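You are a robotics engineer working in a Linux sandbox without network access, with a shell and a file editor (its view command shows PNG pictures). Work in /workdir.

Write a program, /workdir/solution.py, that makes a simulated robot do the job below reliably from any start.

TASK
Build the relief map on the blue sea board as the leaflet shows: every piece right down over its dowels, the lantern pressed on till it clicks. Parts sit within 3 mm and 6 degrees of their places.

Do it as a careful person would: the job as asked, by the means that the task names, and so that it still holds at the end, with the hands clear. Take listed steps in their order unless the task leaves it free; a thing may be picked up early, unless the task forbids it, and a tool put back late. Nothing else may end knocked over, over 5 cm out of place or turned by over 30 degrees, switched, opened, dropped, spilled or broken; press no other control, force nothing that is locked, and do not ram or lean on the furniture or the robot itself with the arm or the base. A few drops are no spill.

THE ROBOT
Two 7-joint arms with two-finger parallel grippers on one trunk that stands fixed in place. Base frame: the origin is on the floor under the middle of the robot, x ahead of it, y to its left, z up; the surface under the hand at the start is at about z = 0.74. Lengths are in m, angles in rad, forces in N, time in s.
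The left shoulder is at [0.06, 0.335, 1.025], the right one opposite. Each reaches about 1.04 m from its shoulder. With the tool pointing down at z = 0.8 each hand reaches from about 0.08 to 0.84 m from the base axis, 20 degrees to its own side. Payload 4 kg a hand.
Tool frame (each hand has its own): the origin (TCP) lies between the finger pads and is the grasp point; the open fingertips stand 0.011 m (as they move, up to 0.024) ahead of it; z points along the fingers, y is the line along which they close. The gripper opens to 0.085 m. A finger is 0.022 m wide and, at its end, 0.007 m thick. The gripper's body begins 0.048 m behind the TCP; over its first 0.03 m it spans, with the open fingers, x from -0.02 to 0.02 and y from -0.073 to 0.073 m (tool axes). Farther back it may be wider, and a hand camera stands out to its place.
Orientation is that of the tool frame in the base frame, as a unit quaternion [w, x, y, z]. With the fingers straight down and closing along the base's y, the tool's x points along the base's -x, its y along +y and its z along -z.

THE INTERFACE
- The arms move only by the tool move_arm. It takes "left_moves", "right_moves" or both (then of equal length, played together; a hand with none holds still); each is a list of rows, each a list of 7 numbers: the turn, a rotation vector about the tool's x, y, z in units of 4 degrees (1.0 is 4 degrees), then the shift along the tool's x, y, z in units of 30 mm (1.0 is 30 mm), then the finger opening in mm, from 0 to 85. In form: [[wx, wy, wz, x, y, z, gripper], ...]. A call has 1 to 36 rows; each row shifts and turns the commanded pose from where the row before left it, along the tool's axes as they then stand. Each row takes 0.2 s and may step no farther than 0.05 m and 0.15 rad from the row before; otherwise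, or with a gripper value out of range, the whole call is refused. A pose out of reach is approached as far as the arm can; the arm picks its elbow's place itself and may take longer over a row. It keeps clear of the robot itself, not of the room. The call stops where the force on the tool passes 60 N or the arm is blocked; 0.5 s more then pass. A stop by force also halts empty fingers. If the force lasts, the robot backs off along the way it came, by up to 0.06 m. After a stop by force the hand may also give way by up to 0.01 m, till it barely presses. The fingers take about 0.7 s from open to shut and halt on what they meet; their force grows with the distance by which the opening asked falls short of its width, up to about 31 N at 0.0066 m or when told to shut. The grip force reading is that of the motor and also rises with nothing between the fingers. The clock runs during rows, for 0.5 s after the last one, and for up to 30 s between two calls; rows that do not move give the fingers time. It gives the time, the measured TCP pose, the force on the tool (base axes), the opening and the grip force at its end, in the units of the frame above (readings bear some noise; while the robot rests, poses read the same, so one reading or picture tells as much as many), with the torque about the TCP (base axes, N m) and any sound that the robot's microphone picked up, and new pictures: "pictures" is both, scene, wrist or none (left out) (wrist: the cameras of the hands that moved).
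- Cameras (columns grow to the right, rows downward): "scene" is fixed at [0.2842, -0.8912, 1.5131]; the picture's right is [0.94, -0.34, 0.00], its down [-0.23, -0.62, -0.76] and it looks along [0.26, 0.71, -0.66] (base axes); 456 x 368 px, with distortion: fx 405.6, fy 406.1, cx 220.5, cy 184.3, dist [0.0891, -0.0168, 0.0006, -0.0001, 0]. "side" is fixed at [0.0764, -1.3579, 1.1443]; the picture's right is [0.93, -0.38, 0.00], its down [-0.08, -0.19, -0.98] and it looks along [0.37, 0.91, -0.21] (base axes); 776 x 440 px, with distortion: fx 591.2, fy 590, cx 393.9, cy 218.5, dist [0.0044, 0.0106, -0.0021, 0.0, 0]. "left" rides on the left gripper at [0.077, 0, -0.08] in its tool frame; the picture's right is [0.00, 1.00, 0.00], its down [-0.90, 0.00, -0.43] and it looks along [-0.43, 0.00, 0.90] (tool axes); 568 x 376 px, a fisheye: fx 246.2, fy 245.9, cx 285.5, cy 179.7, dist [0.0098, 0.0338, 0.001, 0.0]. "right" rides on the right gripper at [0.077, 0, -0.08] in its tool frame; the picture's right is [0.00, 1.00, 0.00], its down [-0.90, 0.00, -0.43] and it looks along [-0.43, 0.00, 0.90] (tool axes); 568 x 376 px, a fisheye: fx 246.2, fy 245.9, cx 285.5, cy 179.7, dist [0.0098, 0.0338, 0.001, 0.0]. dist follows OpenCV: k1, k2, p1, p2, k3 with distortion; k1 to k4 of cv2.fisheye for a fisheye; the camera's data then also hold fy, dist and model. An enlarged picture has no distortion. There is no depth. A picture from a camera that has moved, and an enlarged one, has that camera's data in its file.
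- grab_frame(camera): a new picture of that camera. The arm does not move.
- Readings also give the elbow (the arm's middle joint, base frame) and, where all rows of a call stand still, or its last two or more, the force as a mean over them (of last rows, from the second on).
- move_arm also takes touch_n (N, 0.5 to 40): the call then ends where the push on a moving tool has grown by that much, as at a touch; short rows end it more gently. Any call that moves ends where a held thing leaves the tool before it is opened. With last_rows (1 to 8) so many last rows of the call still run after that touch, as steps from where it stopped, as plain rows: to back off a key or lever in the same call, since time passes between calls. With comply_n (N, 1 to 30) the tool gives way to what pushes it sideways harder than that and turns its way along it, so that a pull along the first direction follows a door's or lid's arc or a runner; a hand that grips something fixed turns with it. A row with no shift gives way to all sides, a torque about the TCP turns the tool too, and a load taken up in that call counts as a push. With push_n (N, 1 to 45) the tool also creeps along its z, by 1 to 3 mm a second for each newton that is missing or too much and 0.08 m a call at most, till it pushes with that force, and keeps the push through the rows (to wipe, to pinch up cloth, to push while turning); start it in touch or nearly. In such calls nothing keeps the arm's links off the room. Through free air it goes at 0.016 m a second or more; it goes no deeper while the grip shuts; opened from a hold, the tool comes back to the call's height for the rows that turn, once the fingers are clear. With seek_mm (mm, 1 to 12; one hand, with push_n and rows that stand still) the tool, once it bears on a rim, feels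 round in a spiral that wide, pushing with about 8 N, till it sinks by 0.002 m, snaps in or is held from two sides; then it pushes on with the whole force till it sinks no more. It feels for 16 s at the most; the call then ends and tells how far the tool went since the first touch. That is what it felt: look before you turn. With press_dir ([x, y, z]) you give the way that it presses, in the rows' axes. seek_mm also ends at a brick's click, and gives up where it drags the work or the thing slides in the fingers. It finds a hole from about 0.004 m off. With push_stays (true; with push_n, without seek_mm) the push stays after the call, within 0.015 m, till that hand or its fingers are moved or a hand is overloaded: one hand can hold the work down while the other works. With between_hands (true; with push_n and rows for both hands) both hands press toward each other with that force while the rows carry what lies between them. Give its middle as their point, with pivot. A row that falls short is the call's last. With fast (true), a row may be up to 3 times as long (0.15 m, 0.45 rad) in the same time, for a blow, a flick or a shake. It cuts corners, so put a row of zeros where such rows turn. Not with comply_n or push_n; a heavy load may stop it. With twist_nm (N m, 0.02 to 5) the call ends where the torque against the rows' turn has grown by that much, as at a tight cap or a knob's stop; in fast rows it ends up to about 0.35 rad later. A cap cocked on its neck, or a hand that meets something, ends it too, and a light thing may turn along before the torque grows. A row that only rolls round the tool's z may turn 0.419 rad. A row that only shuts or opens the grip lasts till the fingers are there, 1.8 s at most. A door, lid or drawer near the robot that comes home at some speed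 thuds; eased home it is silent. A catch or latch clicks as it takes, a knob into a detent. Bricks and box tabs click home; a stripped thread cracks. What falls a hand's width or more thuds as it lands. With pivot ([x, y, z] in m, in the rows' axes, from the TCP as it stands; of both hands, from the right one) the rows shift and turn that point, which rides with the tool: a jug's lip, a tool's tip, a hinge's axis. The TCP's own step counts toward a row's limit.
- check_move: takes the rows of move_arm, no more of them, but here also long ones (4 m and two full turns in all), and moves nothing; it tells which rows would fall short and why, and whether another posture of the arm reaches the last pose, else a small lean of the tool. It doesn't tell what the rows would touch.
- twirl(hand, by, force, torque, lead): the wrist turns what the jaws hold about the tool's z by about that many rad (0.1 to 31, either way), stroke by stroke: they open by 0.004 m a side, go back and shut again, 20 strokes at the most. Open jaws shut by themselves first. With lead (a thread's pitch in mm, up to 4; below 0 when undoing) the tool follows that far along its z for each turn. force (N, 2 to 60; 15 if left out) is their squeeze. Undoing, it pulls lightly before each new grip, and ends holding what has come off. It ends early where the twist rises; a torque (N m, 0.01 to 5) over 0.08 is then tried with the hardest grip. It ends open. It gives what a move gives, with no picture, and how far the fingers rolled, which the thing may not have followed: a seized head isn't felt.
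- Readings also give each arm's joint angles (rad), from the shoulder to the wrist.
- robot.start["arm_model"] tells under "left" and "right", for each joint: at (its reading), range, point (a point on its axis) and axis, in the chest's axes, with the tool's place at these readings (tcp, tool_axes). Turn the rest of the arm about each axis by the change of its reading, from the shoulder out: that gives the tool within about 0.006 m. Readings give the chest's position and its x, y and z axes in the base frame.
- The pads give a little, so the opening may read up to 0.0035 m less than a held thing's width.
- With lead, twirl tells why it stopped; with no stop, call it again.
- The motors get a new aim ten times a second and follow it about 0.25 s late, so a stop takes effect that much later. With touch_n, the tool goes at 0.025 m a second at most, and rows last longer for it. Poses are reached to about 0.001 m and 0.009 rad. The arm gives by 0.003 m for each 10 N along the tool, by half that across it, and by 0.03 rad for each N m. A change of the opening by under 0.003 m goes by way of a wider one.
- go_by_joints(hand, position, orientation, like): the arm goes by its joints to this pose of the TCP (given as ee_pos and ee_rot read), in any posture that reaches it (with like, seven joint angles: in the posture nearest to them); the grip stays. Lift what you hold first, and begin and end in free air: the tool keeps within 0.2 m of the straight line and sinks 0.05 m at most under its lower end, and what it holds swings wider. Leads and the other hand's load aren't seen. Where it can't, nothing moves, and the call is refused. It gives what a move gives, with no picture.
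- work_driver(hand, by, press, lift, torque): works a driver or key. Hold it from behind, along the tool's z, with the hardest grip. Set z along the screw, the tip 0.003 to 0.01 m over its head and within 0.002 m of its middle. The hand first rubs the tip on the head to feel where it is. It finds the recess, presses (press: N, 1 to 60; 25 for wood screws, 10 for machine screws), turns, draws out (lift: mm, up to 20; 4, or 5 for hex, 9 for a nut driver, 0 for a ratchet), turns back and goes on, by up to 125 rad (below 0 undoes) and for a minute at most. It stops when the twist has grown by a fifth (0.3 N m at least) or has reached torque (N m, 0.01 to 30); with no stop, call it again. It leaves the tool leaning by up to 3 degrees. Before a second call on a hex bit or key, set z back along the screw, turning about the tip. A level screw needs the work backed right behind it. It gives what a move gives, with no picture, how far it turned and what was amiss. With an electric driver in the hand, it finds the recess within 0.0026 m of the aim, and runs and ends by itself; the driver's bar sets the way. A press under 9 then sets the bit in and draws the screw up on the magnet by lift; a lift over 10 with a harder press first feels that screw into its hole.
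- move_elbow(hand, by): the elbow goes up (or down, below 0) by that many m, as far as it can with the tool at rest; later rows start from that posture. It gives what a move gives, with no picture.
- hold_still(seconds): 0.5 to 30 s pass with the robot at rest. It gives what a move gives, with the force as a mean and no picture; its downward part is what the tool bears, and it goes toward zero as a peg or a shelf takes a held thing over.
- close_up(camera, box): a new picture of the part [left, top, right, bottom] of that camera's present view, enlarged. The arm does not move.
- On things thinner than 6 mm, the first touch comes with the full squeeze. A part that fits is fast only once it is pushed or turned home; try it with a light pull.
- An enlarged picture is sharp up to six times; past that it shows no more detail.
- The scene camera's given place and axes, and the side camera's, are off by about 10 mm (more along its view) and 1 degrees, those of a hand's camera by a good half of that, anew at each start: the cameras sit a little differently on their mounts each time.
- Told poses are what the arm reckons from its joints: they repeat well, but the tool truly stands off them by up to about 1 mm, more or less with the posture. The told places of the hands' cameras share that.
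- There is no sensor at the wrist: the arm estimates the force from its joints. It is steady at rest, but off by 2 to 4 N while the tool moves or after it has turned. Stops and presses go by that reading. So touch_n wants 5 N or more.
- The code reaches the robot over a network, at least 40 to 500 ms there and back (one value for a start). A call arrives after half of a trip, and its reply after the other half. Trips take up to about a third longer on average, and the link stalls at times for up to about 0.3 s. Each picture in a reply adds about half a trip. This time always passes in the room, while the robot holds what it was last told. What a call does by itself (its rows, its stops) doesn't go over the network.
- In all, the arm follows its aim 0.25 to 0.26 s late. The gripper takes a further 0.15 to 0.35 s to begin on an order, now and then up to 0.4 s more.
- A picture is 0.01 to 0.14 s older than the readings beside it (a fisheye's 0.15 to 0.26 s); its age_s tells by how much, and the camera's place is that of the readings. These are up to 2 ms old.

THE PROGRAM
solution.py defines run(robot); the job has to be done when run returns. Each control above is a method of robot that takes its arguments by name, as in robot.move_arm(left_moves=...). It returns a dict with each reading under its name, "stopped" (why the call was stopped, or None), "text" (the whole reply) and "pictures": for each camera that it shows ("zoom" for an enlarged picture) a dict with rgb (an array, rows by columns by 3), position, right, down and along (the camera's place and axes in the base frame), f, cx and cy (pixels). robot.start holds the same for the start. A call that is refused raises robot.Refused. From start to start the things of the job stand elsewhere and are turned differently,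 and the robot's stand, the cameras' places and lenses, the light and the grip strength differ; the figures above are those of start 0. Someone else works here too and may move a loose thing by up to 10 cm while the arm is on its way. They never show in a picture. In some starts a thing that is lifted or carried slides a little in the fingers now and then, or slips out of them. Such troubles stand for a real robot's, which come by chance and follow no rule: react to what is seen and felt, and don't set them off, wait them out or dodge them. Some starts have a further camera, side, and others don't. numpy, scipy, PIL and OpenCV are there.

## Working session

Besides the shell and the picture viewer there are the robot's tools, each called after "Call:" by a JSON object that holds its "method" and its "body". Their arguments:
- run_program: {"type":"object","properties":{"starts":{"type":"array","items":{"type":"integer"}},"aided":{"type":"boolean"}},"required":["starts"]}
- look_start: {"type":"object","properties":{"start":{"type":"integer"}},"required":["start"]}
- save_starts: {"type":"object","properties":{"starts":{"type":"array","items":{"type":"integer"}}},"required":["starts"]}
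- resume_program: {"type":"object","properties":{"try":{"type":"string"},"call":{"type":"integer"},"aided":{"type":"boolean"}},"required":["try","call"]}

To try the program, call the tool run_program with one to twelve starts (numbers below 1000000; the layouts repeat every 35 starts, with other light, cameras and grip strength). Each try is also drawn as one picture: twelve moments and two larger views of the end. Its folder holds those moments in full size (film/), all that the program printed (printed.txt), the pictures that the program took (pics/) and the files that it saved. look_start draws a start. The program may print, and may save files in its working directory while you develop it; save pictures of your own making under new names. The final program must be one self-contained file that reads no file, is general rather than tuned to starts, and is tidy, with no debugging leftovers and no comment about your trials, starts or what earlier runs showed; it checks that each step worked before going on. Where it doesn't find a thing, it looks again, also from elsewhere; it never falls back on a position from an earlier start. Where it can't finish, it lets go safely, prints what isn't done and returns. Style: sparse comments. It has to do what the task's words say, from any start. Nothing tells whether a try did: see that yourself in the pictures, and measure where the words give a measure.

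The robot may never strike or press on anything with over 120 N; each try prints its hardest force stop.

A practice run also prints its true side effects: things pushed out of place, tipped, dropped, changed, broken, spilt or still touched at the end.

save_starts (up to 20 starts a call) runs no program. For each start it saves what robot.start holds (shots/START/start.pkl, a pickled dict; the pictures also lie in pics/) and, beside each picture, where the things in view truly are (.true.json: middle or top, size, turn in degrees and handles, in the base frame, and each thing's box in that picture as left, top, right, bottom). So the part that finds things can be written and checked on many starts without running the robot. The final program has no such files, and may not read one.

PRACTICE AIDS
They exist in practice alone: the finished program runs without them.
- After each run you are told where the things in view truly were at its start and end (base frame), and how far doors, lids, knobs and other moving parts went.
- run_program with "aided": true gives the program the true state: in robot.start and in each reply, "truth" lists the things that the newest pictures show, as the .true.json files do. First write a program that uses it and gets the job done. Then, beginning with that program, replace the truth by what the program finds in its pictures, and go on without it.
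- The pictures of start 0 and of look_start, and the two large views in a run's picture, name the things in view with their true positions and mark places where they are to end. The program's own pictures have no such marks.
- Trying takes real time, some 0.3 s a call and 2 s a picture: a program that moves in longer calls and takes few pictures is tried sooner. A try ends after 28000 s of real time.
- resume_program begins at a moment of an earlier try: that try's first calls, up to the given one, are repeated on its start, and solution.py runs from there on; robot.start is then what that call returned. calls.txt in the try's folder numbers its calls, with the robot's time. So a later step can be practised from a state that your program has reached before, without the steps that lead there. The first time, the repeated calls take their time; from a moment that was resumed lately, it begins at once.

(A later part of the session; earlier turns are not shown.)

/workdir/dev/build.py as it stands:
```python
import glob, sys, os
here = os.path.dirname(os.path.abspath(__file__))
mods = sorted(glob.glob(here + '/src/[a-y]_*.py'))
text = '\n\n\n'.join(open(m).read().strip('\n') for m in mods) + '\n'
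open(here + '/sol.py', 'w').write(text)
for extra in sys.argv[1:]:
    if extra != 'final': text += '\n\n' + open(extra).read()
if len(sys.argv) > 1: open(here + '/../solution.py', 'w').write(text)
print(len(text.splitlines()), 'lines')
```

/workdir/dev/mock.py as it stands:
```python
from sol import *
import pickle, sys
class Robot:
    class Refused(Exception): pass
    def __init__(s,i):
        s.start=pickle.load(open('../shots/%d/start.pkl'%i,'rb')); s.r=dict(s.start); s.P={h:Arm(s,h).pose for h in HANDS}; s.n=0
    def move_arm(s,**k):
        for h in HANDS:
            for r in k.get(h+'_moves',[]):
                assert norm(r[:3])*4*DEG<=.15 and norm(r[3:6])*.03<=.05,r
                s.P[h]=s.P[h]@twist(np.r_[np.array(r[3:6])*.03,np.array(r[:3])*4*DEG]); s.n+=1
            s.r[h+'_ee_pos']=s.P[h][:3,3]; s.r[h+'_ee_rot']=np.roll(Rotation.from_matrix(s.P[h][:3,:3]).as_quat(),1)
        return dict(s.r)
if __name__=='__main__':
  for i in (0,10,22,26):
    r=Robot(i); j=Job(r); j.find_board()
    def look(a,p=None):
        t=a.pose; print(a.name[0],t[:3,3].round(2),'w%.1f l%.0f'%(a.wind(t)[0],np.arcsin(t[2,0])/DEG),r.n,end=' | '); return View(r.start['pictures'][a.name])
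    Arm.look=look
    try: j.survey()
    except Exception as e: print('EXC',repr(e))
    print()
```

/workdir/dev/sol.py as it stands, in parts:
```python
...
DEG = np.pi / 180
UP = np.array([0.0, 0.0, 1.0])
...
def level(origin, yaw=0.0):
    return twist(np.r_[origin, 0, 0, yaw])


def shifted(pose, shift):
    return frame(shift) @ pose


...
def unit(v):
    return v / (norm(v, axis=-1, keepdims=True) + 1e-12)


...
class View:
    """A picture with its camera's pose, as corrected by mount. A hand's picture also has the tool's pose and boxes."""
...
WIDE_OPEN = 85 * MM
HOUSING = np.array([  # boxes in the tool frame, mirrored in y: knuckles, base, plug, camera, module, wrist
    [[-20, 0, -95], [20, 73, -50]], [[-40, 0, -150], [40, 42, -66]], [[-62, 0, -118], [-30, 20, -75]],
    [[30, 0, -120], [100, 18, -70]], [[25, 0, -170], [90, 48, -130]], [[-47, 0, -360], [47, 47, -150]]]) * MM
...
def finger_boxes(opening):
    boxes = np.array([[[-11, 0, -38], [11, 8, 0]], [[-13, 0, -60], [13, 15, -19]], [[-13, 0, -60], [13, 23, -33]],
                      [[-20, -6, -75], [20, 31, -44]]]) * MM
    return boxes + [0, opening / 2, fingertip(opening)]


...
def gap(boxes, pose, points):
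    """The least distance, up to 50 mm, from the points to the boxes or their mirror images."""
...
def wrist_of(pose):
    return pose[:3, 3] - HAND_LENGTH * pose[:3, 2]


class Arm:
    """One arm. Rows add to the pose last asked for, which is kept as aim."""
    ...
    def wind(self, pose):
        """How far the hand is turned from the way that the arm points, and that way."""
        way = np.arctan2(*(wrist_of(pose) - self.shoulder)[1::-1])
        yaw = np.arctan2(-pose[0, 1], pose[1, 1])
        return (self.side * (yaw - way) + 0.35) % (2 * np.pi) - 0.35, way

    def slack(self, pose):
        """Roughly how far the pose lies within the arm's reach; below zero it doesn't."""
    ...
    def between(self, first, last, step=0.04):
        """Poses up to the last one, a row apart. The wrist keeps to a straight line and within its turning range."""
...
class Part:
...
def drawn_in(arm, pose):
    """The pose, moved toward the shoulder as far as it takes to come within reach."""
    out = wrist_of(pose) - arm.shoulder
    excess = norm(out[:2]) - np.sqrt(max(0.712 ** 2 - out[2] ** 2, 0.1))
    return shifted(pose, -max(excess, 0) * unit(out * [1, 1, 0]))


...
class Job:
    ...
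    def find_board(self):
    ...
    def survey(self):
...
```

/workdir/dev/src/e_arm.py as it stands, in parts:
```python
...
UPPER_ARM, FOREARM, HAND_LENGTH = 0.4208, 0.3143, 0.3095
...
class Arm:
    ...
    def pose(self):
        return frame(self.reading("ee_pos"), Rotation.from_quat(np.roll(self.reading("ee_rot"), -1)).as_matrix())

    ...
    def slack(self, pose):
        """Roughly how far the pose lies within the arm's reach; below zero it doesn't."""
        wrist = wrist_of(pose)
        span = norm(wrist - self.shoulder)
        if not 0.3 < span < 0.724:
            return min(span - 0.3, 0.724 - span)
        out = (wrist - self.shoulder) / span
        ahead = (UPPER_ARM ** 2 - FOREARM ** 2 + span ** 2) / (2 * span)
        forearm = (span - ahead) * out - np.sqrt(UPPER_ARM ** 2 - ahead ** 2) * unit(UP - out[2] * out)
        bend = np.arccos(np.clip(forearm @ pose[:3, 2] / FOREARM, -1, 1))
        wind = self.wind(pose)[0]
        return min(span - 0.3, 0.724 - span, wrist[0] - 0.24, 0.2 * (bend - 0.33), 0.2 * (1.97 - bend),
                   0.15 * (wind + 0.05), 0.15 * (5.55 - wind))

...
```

```bash
cd /workdir/dev; cat t1.py t2.py mont.py; ls ../runs ../start0/pics; python mock.py
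```

```text
from sol import *
from mont import *
import time
np.set_printoptions(precision=2,suppress=True,linewidth=200)
L=pickle.load(open('parts0.pkl','rb')); x=np.load('ba0.npy')
def view(i,key='zoom'):
    h=int(L[i]['h']=='right'); return View(L[i][key],twist(x[4+6*h:10+6*h]))
def draw(v,body,pose,im=None,col=(255,0,255),bl=()):
    im=v.lens['rgb'].copy() if im is None else im
    for p in v.project(v.trace(body,pose,bl)[0]): cv2.circle(im,tuple(int(a) for a in p*16),14,col,-1,cv2.LINE_AA,4)
    return im
if __name__=='__main__':
    B=level(x[:3],x[3])
    for i in (0,1,2,3,19,20):
        v=view(i); t=time.time(); m=fit([v],BOARD,B@twist([.003,-.002,.002,0,.01,.01]),[.01]*3+[.03]*3,np.array([6,3,1.5,1])*MM); print(i,untwist(inv(B)@m.pose)*1000,m.share,m.count,v.grain,time.time()-t)
    K={k.name:k for k,_ in LEAFLET_ORDER}
    TR={'long beach':(.644,.208,177),'middle beach':(.585,.438,63),'short beach':(.373,-.355,88),'long grass':(.795,.468,179),'short grass':(.641,-.338,-136),'rock':(.864,-.283,156),'long hill':(.727,.314,-14),'short hill':(.681,-.536,134),'snow':(.446,.334,121),'bridge':(.69,-.235,-31),'tree':(.536,-.257,0),'lighthouse':(.37,-.136,0),'tower':(.754,-.416,0),'lantern':(.697,-.425,0),'boat':(.857,-.458,-45)}
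    ims=[]
    for i,e in enumerate(L):
        if e['tag'] not in TR: continue
        t=TR[e['tag']]; P=level([t[0],t[1],.7393],t[2]*DEG); v=view(i); t0=time.time()
        m=fit([v],K[e['tag']].body,P,[.005,.005,.0003,1e-3,1e-3,.1],np.array([4,2,1,.7])*MM)
        f=fit([v],K[e['tag']].body,P@level([0,0,0],np.pi),[.005,.005,.0003,1e-3,1e-3,.1],np.array([4,2,1,.7])*MM)
        print(i,e['tag'],(m.pose[:3,3]-P[:3,3])*1000,'%.1f'%(wrap(yaw_of(m.pose)-yaw_of(P))/DEG),'%.2f %d flip %.2f'%(m.share,m.count,f.share),'%.2f'%(time.time()-t0))
        if i in (5,26,34,35,36,37,38,39,43,50,45,52): ims.append(draw(v,K[e['tag']].body,m.pose))
    mont(ims,4,(380,380))
from sol import *
import pickle, json, time, glob, sys
class R: pass
def truth(i):
    T={}
    for f in glob.glob('../shots/%d/pics/*.true.json'%i):
        for t in json.load(open(f))['things']: T[(t['name'],tuple(t['centre']))]=t
    return list(T.values())
K={k.name:k for k,_ in LEAFLET_ORDER}
def kind_of(name): return [k for n,k in K.items() if n in name][0]
def board_guess(S):
    v=View(S['pictures']['left']); best=None
    for c in ('scene',):
        v=View(S['pictures'][c]); P=grid(spread(.3,1,.004),spread(-.6,.6,.004),[.76]); uv=v.project(P).reshape(176,301,2); im=v.sample(uv); 
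        m=(im[...,2]>1.25*im[...,0]+8).astype(np.uint8); m=cv2.morphologyEx(m,cv2.MORPH_CLOSE,np.ones((5,5)))
        n,l,st,c=cv2.connectedComponentsWithStats(m); k=1+st[1:,4].argmax(); q=P[(l==k).ravel()]
        return level([q[:,0].min()+.112,q[:,1].min()+.155,.76],-np.pi/2)
if __name__=='__main__':
  for i in range(int(sys.argv[1]),int(sys.argv[2])):
    r=R(); r.start=S=pickle.load(open('../shots/%d/start.pkl'%i,'rb')); arms=[Arm(r,h) for h in HANDS]
    B=pickle.load(open('boards.pkl','rb'))[i]; b=Bench(level([*B[:2,3],.76],-np.pi/2)); b.leaflets=[b.board@pickle.load(open('leaflets.pkl','rb'))[i]]
    for t in truth(i): b.parts.append(Part(kind_of(t['name']),level([*t['centre'][:2],.74],t['yaw']*DEG)))
    out=[];t0=time.time()
    for kind,pl in LEAFLET_ORDER:
        c=[p for p in b.parts if p.kind is kind and not p.placed]; goal=b.board@pl
        if not c: b.parts.append(Part(kind,goal,True)); continue
        p=c[0]; P=plans(b,arms,p,goal,max(.02,.062-pl[2,3]) if not kind.round else .02)
        if not P: out.append('**%s NONE(%s) d%.2f a%.0f'%(kind.name,len(stances(arms,kind,p.pose,b.points(p),rough=True)),*min((norm((p.pose[:3,3]-a.shoulder)[:2]),wrap(2*(yaw_of(p.pose)-np.arctan2(*(p.pose[:3,3]-a.shoulder)[1::-1])))/2/DEG) for a in arms)))
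        else:
            cost,pick,put=P[0]; st=put.pose is not goal
            if st or cost>3: out.append('%s:%s%s%.0f'%(''.join(w[0] for w in kind.name.split()) if ' ' in kind.name else kind.name[:3],'S' if st else '','R%d/'%round(wrap(2*(pick.grasp.turn-kind.skew))/2/DEG) if pick.grasp.rough else '',cost))
        p.pose,p.placed=goal,True
    print(i,b.board[:2,3].round(2),len(truth(i)),' '.join(out),'%.0fs'%(time.time()-t0),flush=True)
import pickle,cv2,numpy as np
def mont(ims, cols, size=None, out='/workdir/v/a.png', labels=None):
    o=[]
    for i,im in enumerate(ims):
        if size: im=cv2.resize(im,size,interpolation=cv2.INTER_AREA if im.shape[1]>size[0] else cv2.INTER_CUBIC)
        im=np.ascontiguousarray(im[...,::-1]) if im.ndim==3 else cv2.cvtColor(im,cv2.COLOR_GRAY2BGR)
        if labels: cv2.putText(im,str(labels[i]),(3,14),0,0.45,(0,255,255),1)
        o.append(im)
    while len(o)%cols: o.append(o[0]*0)
    cv2.imwrite(out,np.vstack([np.hstack(o[i:i+cols]) for i in range(0,len(o),cols)]))
../runs:
003_start0
004_start0
005_start6
006_start6
007_start0
008_start0
009_start0
009_start17
009_start19

../start0/pics:
000_left.json
000_left.png
000_right.json
000_right.png
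000_scene.json
000_scene.png
000_side.json
000_side.png
l [ 0.6  -0.03  0.93] w0.2 l0 28 | l [0.61 0.03 0.94] w2.0 l10 48 | l [0.53 0.   0.92] w3.4 l20 62 | l [ 0.56 -0.05  0.94] w4.3 l10 73 | l [0.55 0.04 0.93] w3.4 l50 97 | looking from elsewhere: no clear way
looking from elsewhere: no clear way
looking from elsewhere: no clear way
looking from elsewhere: no clear way
looking from elsewhere: no clear way
looking from elsewhere: no clear way
EXC Setback('no viewpoint')

l [0.64 0.16 0.95] w0.3 l-0 29 | l [0.61 0.22 0.94] w1.7 l10 46 | l [0.52 0.2  0.92] w3.0 l20 60 | l [0.56 0.12 0.94] w4.4 l10 74 | l [0.57 0.16 0.96] w3.7 l50 94 | l [0.7  0.53 1.07] w3.2 l10 120 | l [0.42 0.51 1.07] w3.5 l10 130 | l [0.36 0.22 1.07] w3.6 l10 140 | r [0.59 0.16 0.95] w0.4 l-15 187 | r [0.61 0.1  0.94] w2.2 l10 209 | looking from elsewhere: no clear way
r [0.54 0.1  0.92] w3.1 l20 220 | r [0.55 0.16 0.94] w4.0 l10 231 | r [0.54 0.09 0.93] w3.7 l50 250 | r [ 0.7  -0.2   1.07] w3.8 l10 277 | r [ 0.4  -0.2   1.07] w4.0 l10 287 | r [0.36 0.08 1.07] w3.8 l10 297 | calibration 8 0.22940895598460642
leaflet [(array([ 0.074,  0.164, -0.015,  0.   , -0.001,  0.049]), np.float64(0.48), 450), (array([ 0.075,  0.175, -0.024, -0.   ,  0.   ,  0.043]), np.float64(0.5756207674943566), 443)]
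missing ['rock', 'long grass', 'lighthouse', 'tree', 'tree']

l [0.69 0.12 0.95] w0.3 l-0 28 | l [0.66 0.18 0.94] w1.7 l10 45 | l [0.52 0.12 0.88] w3.8 l40 75 | l [0.62 0.08 0.94] w4.4 l10 95 | looking from elsewhere: no clear way
l [0.58 0.12 0.92] w3.8 l50 116 | l [0.7  0.49 1.07] w3.3 l10 143 | l [0.4  0.49 1.07] w3.1 l10 153 | l [0.36 0.21 1.07] w3.1 l10 163 | r [0.65 0.11 0.95] w0.3 l-15 208 | r [0.66 0.03 0.92] w2.0 l20 231 | r [0.58 0.04 0.91] w2.9 l30 245 | r [0.58 0.16 0.92] w4.4 l20 262 | r [0.56 0.03 0.89] w3.5 l50 283 | r [ 0.7  -0.24  1.07] w3.7 l10 311 | r [ 0.4  -0.24  1.07] w3.9 l10 321 | r [0.36 0.04 1.07] w3.7 l10 331 | calibration 8 0.24250331428171548
leaflet [(array([-0.06 ,  0.16 , -0.019, -0.   , -0.   ,  0.013]), np.float64(0.4730941704035874), 446), (array([-0.02 ,  0.164, -0.023,  0.   ,  0.001,  0.006]), np.float64(0.5), 464)]
missing []

l [ 0.65 -0.03  0.95] w0.2 l-15 28 | l [0.67 0.03 0.94] w2.0 l10 50 | looking from elsewhere: no clear way
l [0.59 0.05 0.91] w2.8 l30 66 | l [ 0.61 -0.06  0.94] w4.2 l10 84 | l [0.56 0.06 0.89] w3.3 l50 112 | looking from elsewhere: no clear way
looking from elsewhere: no clear way
looking from elsewhere: no clear way
looking from elsewhere: no clear way
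looking from elsewhere: no clear way
looking from elsewhere: no clear way
EXC Setback('no viewpoint')
```

View /workdir/start0/pics/000_scene.png

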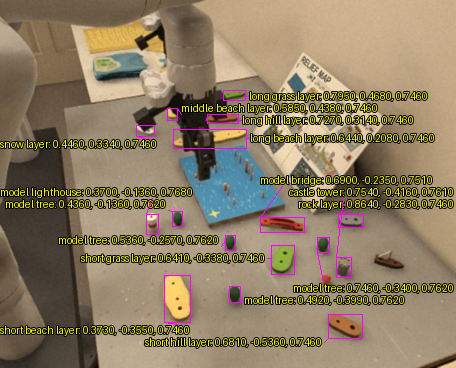

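```bash
cd /workdir/dev; cat > d1.py <<'E'
from mock import *
import sol
np.set_printoptions(precision=3,suppress=True,linewidth=200)
_r=sol.route
def route2(arm,start,goal,points,load=None):
    s=_r(arm,start,goal,points,load)
    if s is None:
        print('FAIL',start[:3,3],start[:3,2],goal[:3,3],goal[:3,2],arm.wind(start),arm.wind(goal))
        hand=np.r_[finger_boxes(WIDE_OPEN),HOUSING]
        top=max(start[2,3],goal[2,3])
        a=drawn_in(arm,shifted(start,(top-start[2,3])*UP))
        for p in arm.between(start,a,.025)+arm.between(a,goal,.025): print('  ',p[:3,3],'%.3f %.3f'%(arm.slack(p),gap(hand,p,points)),wrist_of(p), norm(wrist_of(p)-arm.shoulder))
        raise SystemExit
    return s
sol.route=route2
for i in (0,10,26):
    r=Robot(i); j=Job(r); j.find_board()
    Arm.look=lambda a,p=None: View(r.start['pictures'][a.name])
    try: j.survey()
    except SystemExit: pass
E
python d1.py | cut -c1-150 | awk 'NR%2==1 || /FAIL/'
```

```text
FAIL [0.546 0.043 0.925] [ 0.708 -0.293 -0.643] [0.703 0.336 1.068] [ 0.16   0.066 -0.985] (np.float64(3.3957061302093696), np.float64(-0.646812558318
   [0.546 0.043 0.973] -0.010 0.050 [0.327 0.134 1.172] 0.3647538483902184
   [0.546 0.043 1.02 ] -0.027 0.050 [0.327 0.134 1.219] 0.3864051820430098
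   [0.546 0.043 1.068] -0.019 0.050 [0.327 0.134 1.267] 0.4124457378020368
   [0.562 0.069 1.068] -0.010 0.050 [0.347 0.145 1.277] 0.42660067053054584
   [0.577 0.093 1.068] 0.002 0.050 [0.367 0.157 1.287] 0.44153575996671535
   [0.591 0.117 1.068] 0.015 0.050 [0.388 0.168 1.296] 0.45713805178211014
   [0.603 0.141 1.068] 0.030 0.050 [0.408 0.179 1.305] 0.47330639110922584
   [0.615 0.163 1.068] 0.045 0.050 [0.429 0.191 1.314] 0.48995107878158295
   [0.626 0.185 1.068] 0.061 0.050 [0.449 0.202 1.322] 0.5069932163258033
   [0.636 0.205 1.068] 0.077 0.050 [0.469 0.214 1.329] 0.524363885078887
   [0.645 0.225 1.068] 0.093 0.050 [0.49  0.225 1.336] 0.5420032603584772
   [0.653 0.243 1.068] 0.109 0.050 [0.51  0.236 1.343] 0.5598597264125798
   [0.661 0.26  1.068] 0.126 0.050 [0.531 0.248 1.349] 0.5778890318316535
   [0.668 0.276 1.068] 0.128 0.050 [0.551 0.259 1.354] 0.5960535068534203
   [0.675 0.291 1.068] 0.110 0.050 [0.572 0.27  1.359] 0.6143213518078169
   [0.682 0.304 1.068] 0.091 0.050 [0.592 0.282 1.363] 0.6326659982209633
   [0.689 0.316 1.068] 0.073 0.050 [0.612 0.293 1.367] 0.6510655394919687
   [0.696 0.327 1.068] 0.054 0.050 [0.633 0.304 1.37 ] 0.6695022255586802
   [0.703 0.336 1.068] 0.036 0.050 [0.653 0.316 1.373] 0.6879620148409382
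FAIL [0.608 0.102 0.938] [ 0.     0.174 -0.985] [0.493 0.049 0.857] [ 0.542  0.542 -0.643] (np.float64(2.1828458871934346), np.float64(0.6120495603985
   [0.608 0.102 0.938] 0.023 0.050 [0.608 0.048 1.243] 0.7005682692224197
   [0.594 0.104 0.933] 0.045 0.050 [0.59  0.037 1.235] 0.678753367150446
   [0.58  0.107 0.928] 0.067 0.050 [0.573 0.027 1.227] 0.6567664544429512
   [0.569 0.109 0.923] 0.089 0.050 [0.555 0.017 1.218] 0.6346140518731787
   [0.558 0.11  0.918] 0.112 0.050 [0.537 0.006 1.209] 0.6123050562920284
   [0.549 0.111 0.913] 0.101 0.050 [ 0.52  -0.004  1.199] 0.589851056652345
   [0.54  0.11  0.908] 0.079 0.050 [ 0.502 -0.015  1.188] 0.5672667194090036
   [0.533 0.109 0.903] 0.058 0.050 [ 0.484 -0.025  1.177] 0.5445702643592495
   [0.526 0.107 0.898] 0.037 0.050 [ 0.467 -0.036  1.166] 0.5217840587416557
   [0.52  0.104 0.893] 0.016 0.050 [ 0.449 -0.046  1.154] 0.4989353664763625
   [0.515 0.1   0.888] -0.003 0.050 [ 0.432 -0.056  1.141] 0.4760573015860434
   [0.511 0.095 0.882] -0.018 0.050 [ 0.414 -0.067  1.128] 0.4531900510659809
   [0.507 0.088 0.877] -0.023 0.050 [ 0.396 -0.077  1.114] 0.43038245390186497
   [0.503 0.08  0.872] -0.014 0.050 [ 0.379 -0.088  1.1  ] 0.40769405063378455
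   [0.5   0.071 0.867] 0.005 0.050 [ 0.361 -0.098  1.086] 0.38519775224988256
   [0.497 0.06  0.862] 0.028 0.050 [ 0.343 -0.109  1.071] 0.3629833165907287
   [0.493 0.049 0.857] 0.041 0.050 [ 0.326 -0.119  1.056] 0.34116185789220443
FAIL [0.669 0.029 0.938] [-0.    -0.174 -0.985] [0.519 0.03  0.857] [ 0.708 -0.293 -0.643] (np.float64(1.9641594851695348), np.float64(-0.393363158374
   [0.669 0.029 0.938] 0.030 0.050 [0.669 0.083 1.243] 0.6939111651997848
   [0.653 0.02  0.934] 0.050 0.050 [0.649 0.085 1.236] 0.6736313716863815
   [0.639 0.011 0.93 ] 0.071 0.050 [0.629 0.087 1.229] 0.6532689137037052
   [0.626 0.003 0.925] 0.091 0.050 [0.609 0.089 1.222] 0.6328314324934873
   [ 0.614 -0.005  0.921] 0.112 0.050 [0.589 0.091 1.214] 0.6123284597745972
   [ 0.604 -0.012  0.916] 0.114 0.050 [0.569 0.093 1.206] 0.5917716832438888
   [ 0.595 -0.017  0.912] 0.094 0.050 [0.55  0.095 1.197] 0.571175264772868
   [ 0.586 -0.022  0.908] 0.073 0.050 [0.53  0.097 1.188] 0.5505562243818815
   [ 0.579 -0.025  0.903] 0.052 0.050 [0.51  0.099 1.178] 0.5299349064375514
   [ 0.572 -0.027  0.899] 0.031 0.050 [0.49  0.101 1.168] 0.5093355487131055
   [ 0.566 -0.027  0.894] 0.010 0.050 [0.47  0.103 1.158] 0.48878698011050314
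   [ 0.561 -0.026  0.89 ] -0.012 0.050 [0.45  0.105 1.147] 0.46832347905059646
   [ 0.556 -0.024  0.886] -0.032 0.050 [0.43  0.107 1.136] 0.4479858317311991
   [ 0.551 -0.02   0.881] -0.045 0.050 [0.41  0.109 1.125] 0.42782263724771297
   [ 0.546 -0.014  0.877] -0.037 0.050 [0.39  0.111 1.113] 0.40789191392615365
   [ 0.541 -0.007  0.872] -0.018 0.050 [0.37  0.113 1.101] 0.38826306584350184
   [0.535 0.001 0.868] 0.005 0.050 [0.35  0.115 1.088] 0.36901926584959616
   [0.529 0.012 0.864] 0.029 0.050 [0.33  0.117 1.076] 0.35026029300523387
   [0.523 0.023 0.859] 0.032 0.050 [0.31  0.119 1.063] 0.3321058134877147
```

```bash
cd /workdir/dev; python - <<'E'
import pickle,numpy as np
np.set_printoptions(precision=3,suppress=True,linewidth=200)
S=pickle.load(open('../shots/0/start.pkl','rb'))
print(S.keys())
for k,v in S['arm_model']['left'].items(): print(k,np.array(v))
L=pickle.load(open('../runs/009_start0/log.pkl','rb'))
for c in L['calls']: print(c['arm'],c['n'],c['r'],c['goal'][:3,3],c['pose'][:3,3]-c['goal'][:3,3],c['t'],c['real'])
print(L['calls'][-1]['text'])
E
```

```text
dict_keys(['stopped', 'text', 't', 'left_ee_pos', 'left_ee_rot', 'left_wrist_force', 'left_torque', 'left_grip_width', 'left_grip_force', 'left_joint angles', 'left_elbow', 'right_ee_pos', 'right_ee_rot', 'right_wrist_force', 'right_torque', 'right_grip_width', 'right_grip_force', 'right_joint angles', 'right_elbow', 'chest position', 'chest axes', 'pictures', 'arm_model'])
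at [-0.001  0.577 -0.696  1.283  0.363  1.406  2.471]
range [[-3.054  3.054]
 [-2.199  2.199]
 [-3.054  3.054]
 [ 0.035  2.531]
 [-3.054  3.054]
 [-2.042  2.042]
 [-3.054  3.054]]
point [[ 0.06   0.33  -0.128]
 [ 0.06   0.335  0.   ]
 [ 0.175  0.342  0.176]
 [ 0.286  0.337  0.355]
 [ 0.444  0.204  0.323]
 [ 0.525  0.139  0.305]
 [ 0.525  0.139  0.138]]
axis [[ 0.     0.    -1.   ]
 [-0.001  1.     0.   ]
 [ 0.546  0.001  0.838]
 [ 0.536  0.768 -0.35 ]
 [ 0.772 -0.614 -0.164]
 [ 0.622  0.783  0.   ]
 [ 0.001 -0.    -1.   ]]
slides [False False False False False False False]
tcp [ 0.525  0.139 -0.004]
tool_axes [[-1.     0.001 -0.001]
 [ 0.001  1.    -0.   ]
 [ 0.001 -0.    -1.   ]]
right 17 None [ 0.36 -0.56  1.01] [0. 0. 0.] 4.3 4.64669942855835
left 11 None [ 0.6   -0.025  0.934] [0. 0. 0.] 7.3 7.526752233505249
left 20 None [0.615 0.031 0.938] [0.    0.    0.001] 12.7 14.519042491912842
left 14 None [0.53  0.005 0.925] [0. 0. 0.] 16.8 20.63873291015625
left 11 None [ 0.557 -0.054  0.938] [-0.  0. -0.] 20.4 25.69818925857544
t: 20.4
left_ee_pos: [0.5571, -0.0535, 0.938]
left_ee_rot: [-0.017, 0.977, 0.195, 0.087]
left_wrist_force: [0.9, -0.9, -1.5]
left_mean force: [0.56, -0.73, -1.66]
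left_torque: [-0.24, 0.23, 0.22]
left_grip_width: 0.0853
left_grip_force: 0.0
left_joint angles: [0.864, 0.792, 0.291, 1.044, -0.054, 1.237, -1.044]
left_elbow: [0.2601, 0.1051, 1.319]
right_ee_pos: [0.3601, -0.5597, 1.0101]
right_ee_rot: [0.0, 0.718, 0.696, 0.0]
right_wrist_force: [-0.8, 0.0, -2.7]
right_mean force: [-0.93, 0.07, -2.73]
right_torque: [-0.09, 0.08, 0.06]
right_grip_width: 0.0853
right_grip_force: 0.0
right_joint angles: [-1.504, 0.447, -1.21, 1.721, 0.435, 1.279, 1.737]
right_elbow: [0.0621, -0.507, 1.4071]
left joints allow a turn about the tool's z of: [4.538, -2.269]
chest position: [0.0, -0.0001, 1.0248]
chest axes: [[1.0, 0.0, 0.0], [0.0, 1.0, 0.0], [0.0, 0.0, 1.0]]
```

```bash
cd /workdir/dev; python - <<'E'
import re
p='src/e_arm.py'; s=open(p).read()
s=s.replace("""        bend = np.arccos(np.clip(forearm @ pose[:3, 2] / FOREARM, -1, 1))
        wind = self.wind(pose)[0]
        return min(span - 0.3, 0.724 - span, wrist[0] - 0.24, 0.2 * (bend - 0.33), 0.2 * (1.97 - bend),
                   0.15 * (wind + 0.05), 0.15 * (5.55 - wind))""","""        across = unit(np.cross(UP, out))
        along, aside, under = np.array([unit(forearm), across, np.cross(across, unit(forearm))]) @ pose[:3, 2]
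        wind = self.wind(pose)[0]
        return min(span - 0.3, 0.724 - span, wrist[0] - 0.24, 0.2 * (under + 0.3 * abs(aside) - 0.3), 0.2 * (along + 0.39),
                   0.15 * (wind + 0.05), 0.15 * (5.55 - wind))""")
open(p,'w').write(s)
s=open('t2.py').read()
s=s.replace("b.leaflets=[b.board@pickle.load(open('leaflets.pkl','rb'))[i]]","b.leaflets=[b.board@pickle.load(open('leaflets.pkl','rb'))[i]]; b.parts=[]")
s=s.replace("level([*t['centre'][:2],.74],t['yaw']*DEG)))","level([*t['centre'][:2],.74],t['yaw']*DEG),False))").replace("Part(kind,goal,True)","Part(kind,goal,False,True)")
open('t2.py','w').write(s)
E
python build.py; python mock.py | cut -c1-900; (python t2.py 0 18 > /tmp/a.txt &  python t2.py 18 35 > /tmp/b.txt; wait); cat /tmp/a.txt /tmp/b.txt
```

```text
1155 lines
l [ 0.6  -0.03  0.93] w0.2 l0 28 | l [0.61 0.03 0.94] w2.0 l10 48 | l [0.53 0.   0.92] w3.4 l20 62 | l [ 0.56 -0.05  0.94] w4.3 l10 73 | l [0.6  0.02 0.98] w3.3 l30 88 | l [0.7  0.34 1.07] w3.6 l10 108 | l [0.4  0.34 1.07] w3.6 l10 118 | l [0.36 0.05 1.07] w3.5 l10 128 | r [ 0.64 -0.03  0.95] w0.5 l-0 169 | r [ 0.61 -0.09  0.94] w1.9 l10 186 | r [ 0.53 -0.07  0.93] w3.3 l20 200 | r [ 0.56 -0.01  0.94] w4.2 l10 211 | r [ 0.6  -0.08  0.98] w3.2 l30 226 | r [ 0.7  -0.4   1.07] w3.5 l10 246 | r [ 0.4  -0.4   1.07] w3.4 l10 256 | r [ 0.36 -0.11  1.07] w3.4 l10 266 | calibration 8 0.30646601686280595
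leaflet [(array([-0.012,  0.17 , -0.016,  0.   ,  0.001,  0.009]), np.float64(0.5342163355408388), 453), (array([-0.015,  0.175, -0.024, -0.   ,  0.   ,  0.012]), np.float64(0.45322245322245325), 481)]
missing ['long grass', 'short hill']

l [0.64 0.16 0.95] w0.3 l-0 29 | l [0.61 0.22 0.94] w1.7 l10 46 | l [0.52 0.2  0.92] w3.0 l20 60 | l [0.56 0.12 0.94] w4.4 l10 74 | l [0.59 0.21 0.98] w2.9 l30 92 | l [0.7  0.53 1.07] w3.2 l10 112 | l [0.42 0.51 1.07] w3.5 l10 122 | l [0.36 0.22 1.07] w3.6 l10 132 | r [0.59 0.16 0.95] w0.4 l-15 179 | r [0.61 0.1  0.94] w2.2 l10 201 | r [0.54 0.1  0.92] w3.1 l20 212 | r [0.55 0.16 0.94] w4.0 l10 223 | r [0.62 0.07 0.98] w2.9 l30 239 | r [ 0.7  -0.25  1.07] w2.9 l10 257 | r [ 0.4  -0.25  1.07] w3.0 l10 267 | r [0.4  0.05 1.07] w2.8 l10 277 | calibration 8 0.22940895598460642
leaflet [(array([ 0.074,  0.164, -0.015,  0.   , -0.001,  0.049]), np.float64(0.48), 450), (array([ 0.075,  0.175, -0.024, -0.   ,  0.   ,  0.043]), np.float64(0.5756207674943566), 443)]
missing ['rock', 'long grass', 'lighthouse', 'tree', 'tree']

l [0.69 0.12 0.95] w0.3 l-0 28 | l [0.66 0.18 0.94] w1.7 l10 45 | l [0.58 0.16 0.92] w3.1 l20 59 | l [0.62 0.08 0.94] w4.4 l10 73 | l [0.65 0.17 0.98] w3.0 l30 91 | l [0.7  0.51 1.07] w2.8 l10 110 | l [0.4  0.49 1.07] w3.1 l10 120 | l [0.36 0.21 1.07] w3.1 l10 130 | r [0.65 0.11 0.95] w0.3 l-15 175 | r [0.66 0.03 0.92] w2.0 l20 198 | r [0.58 0.04 0.91] w2.9 l30 212 | r [0.58 0.16 0.92] w4.4 l20 229 | r [0.58 0.12 0.92] w4.2 l50 244 | r [ 0.7  -0.24  1.07] w3.7 l10 271 | r [ 0.4  -0.24  1.07] w3.9 l10 281 | r [0.36 0.04 1.07] w3.7 l10 291 | calibration 8 0.24250331428171548
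leaflet [(array([-0.06 ,  0.16 , -0.019, -0.   , -0.   ,  0.013]), np.float64(0.4730941704035874), 446), (array([-0.02 ,  0.164, -0.023,  0.   ,  0.001,  0.006]), np.float64(0.5), 464)]
missing []

l [ 0.65 -0.03  0.95] w0.2 l-15 28 | l [0.67 0.03 0.94] w2.0 l10 50 | l [0.59 0.05 0.91] w2.8 l30 66 | l [ 0.61 -0.06  0.94] w4.2 l10 84 | l [0.65 0.02 0.98] w3.3 l30 99 | l [0.7  0.33 1.07] w3.6 l10 118 | l [0.4  0.33 1.07] w3.6 l10 128 | l [0.36 0.05 1.07] w3.6 l10 138 | r [ 0.65 -0.03  0.93] w0.5 l0 179 | r [ 0.67 -0.09  0.94] w1.9 l10 196 | r [ 0.58 -0.07  0.93] w3.2 l20 210 | r [0.63 0.01 0.94] w4.6 l10 224 | r [ 0.65 -0.08  0.98] w3.1 l30 242 | r [ 0.7  -0.4   1.07] w3.4 l10 261 | r [ 0.4  -0.4   1.07] w3.4 l10 271 | r [ 0.36 -0.12  1.07] w3.4 l10 281 | calibration 4 0.03275179656636566
EXC KeyError(<sol.Arm object at 0x7f18aaecee10>)

0 [ 0.61 -0.03] 16 **rock NONE(0) d0.81 a-28 lg:S3 7s
1 [0.61 0.17] 16 bri:3 4s
2 [0.66 0.02] 16 lh:SR-45/12 6s
3 [0.67 0.02] 16 lh:S4 sno:S3 10s
4 [0.61 0.07] 16 roc:S4 8s
5 [0.66 0.11] 16 roc:S3 lg:S4 10s
6 [0.61 0.16] 16 sh:SR-90/7 10s
7 [ 0.61 -0.03] 16  3s
8 [0.61 0.13] 16 lh:SR20/11 8s
9 [0.62 0.02] 16 roc:SR-90/6 lh:S5 tre:S4 12s
10 [0.61 0.16] 16  4s
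11 [0.62 0.01] 16  4s
12 [0.62 0.07] 16 roc:SR-90/7 9s
13 [ 0.67 -0.04] 16 roc:SR-90/7 lh:S4 10s
14 [ 0.67 -0.04] 16 sg:SR-45/12 lh:S3 sno:S3 16s
15 [0.67 0.01] 16 sg:S3 lh:SR-20/11 11s
16 [0.62 0.13] 16 lh:SR-20/12 7s
17 [0.61 0.02] 16 **snow NONE(0) d0.80 a-25 tre:S4 4s
18 [0.61 0.17] 16 sh:S5 lh:SR32/11 bri:SR-45/12 14s
19 [0.66 0.12] 16 roc:SR-20/12 lh:SR45/12 10s
20 [0.61 0.07] 16 lh:S4 7s
21 [0.61 0.06] 16 bri:3 4s
22 [0.68 0.12] 16 tre:3 3s
23 [0.62 0.06] 16  4s
24 [0.67 0.12] 16 sb:S4 bri:SR-32/12 7s
25 [0.62 0.16] 16 sg:S3 10s
26 [ 0.67 -0.03] 16 lg:SR20/11 lh:S3 bri:S4 12s
27 [0.62 0.02] 16 lh:S4 8s
28 [0.63 0.06] 16 roc:SR-32/12 8s
29 [ 0.6  -0.03] 16 sh:4 4s
30 [ 0.62 -0.04] 16 sno:S4 9s
31 [0.61 0.07] 16 sh:S4 lh:SR-20/9 12s
32 [0.61 0.02] 16 **long hill NONE(0) d0.81 a76 4s
33 [0.67 0.11] 16 lh:S5 7s
34 [0.62 0.12] 16  3s
```

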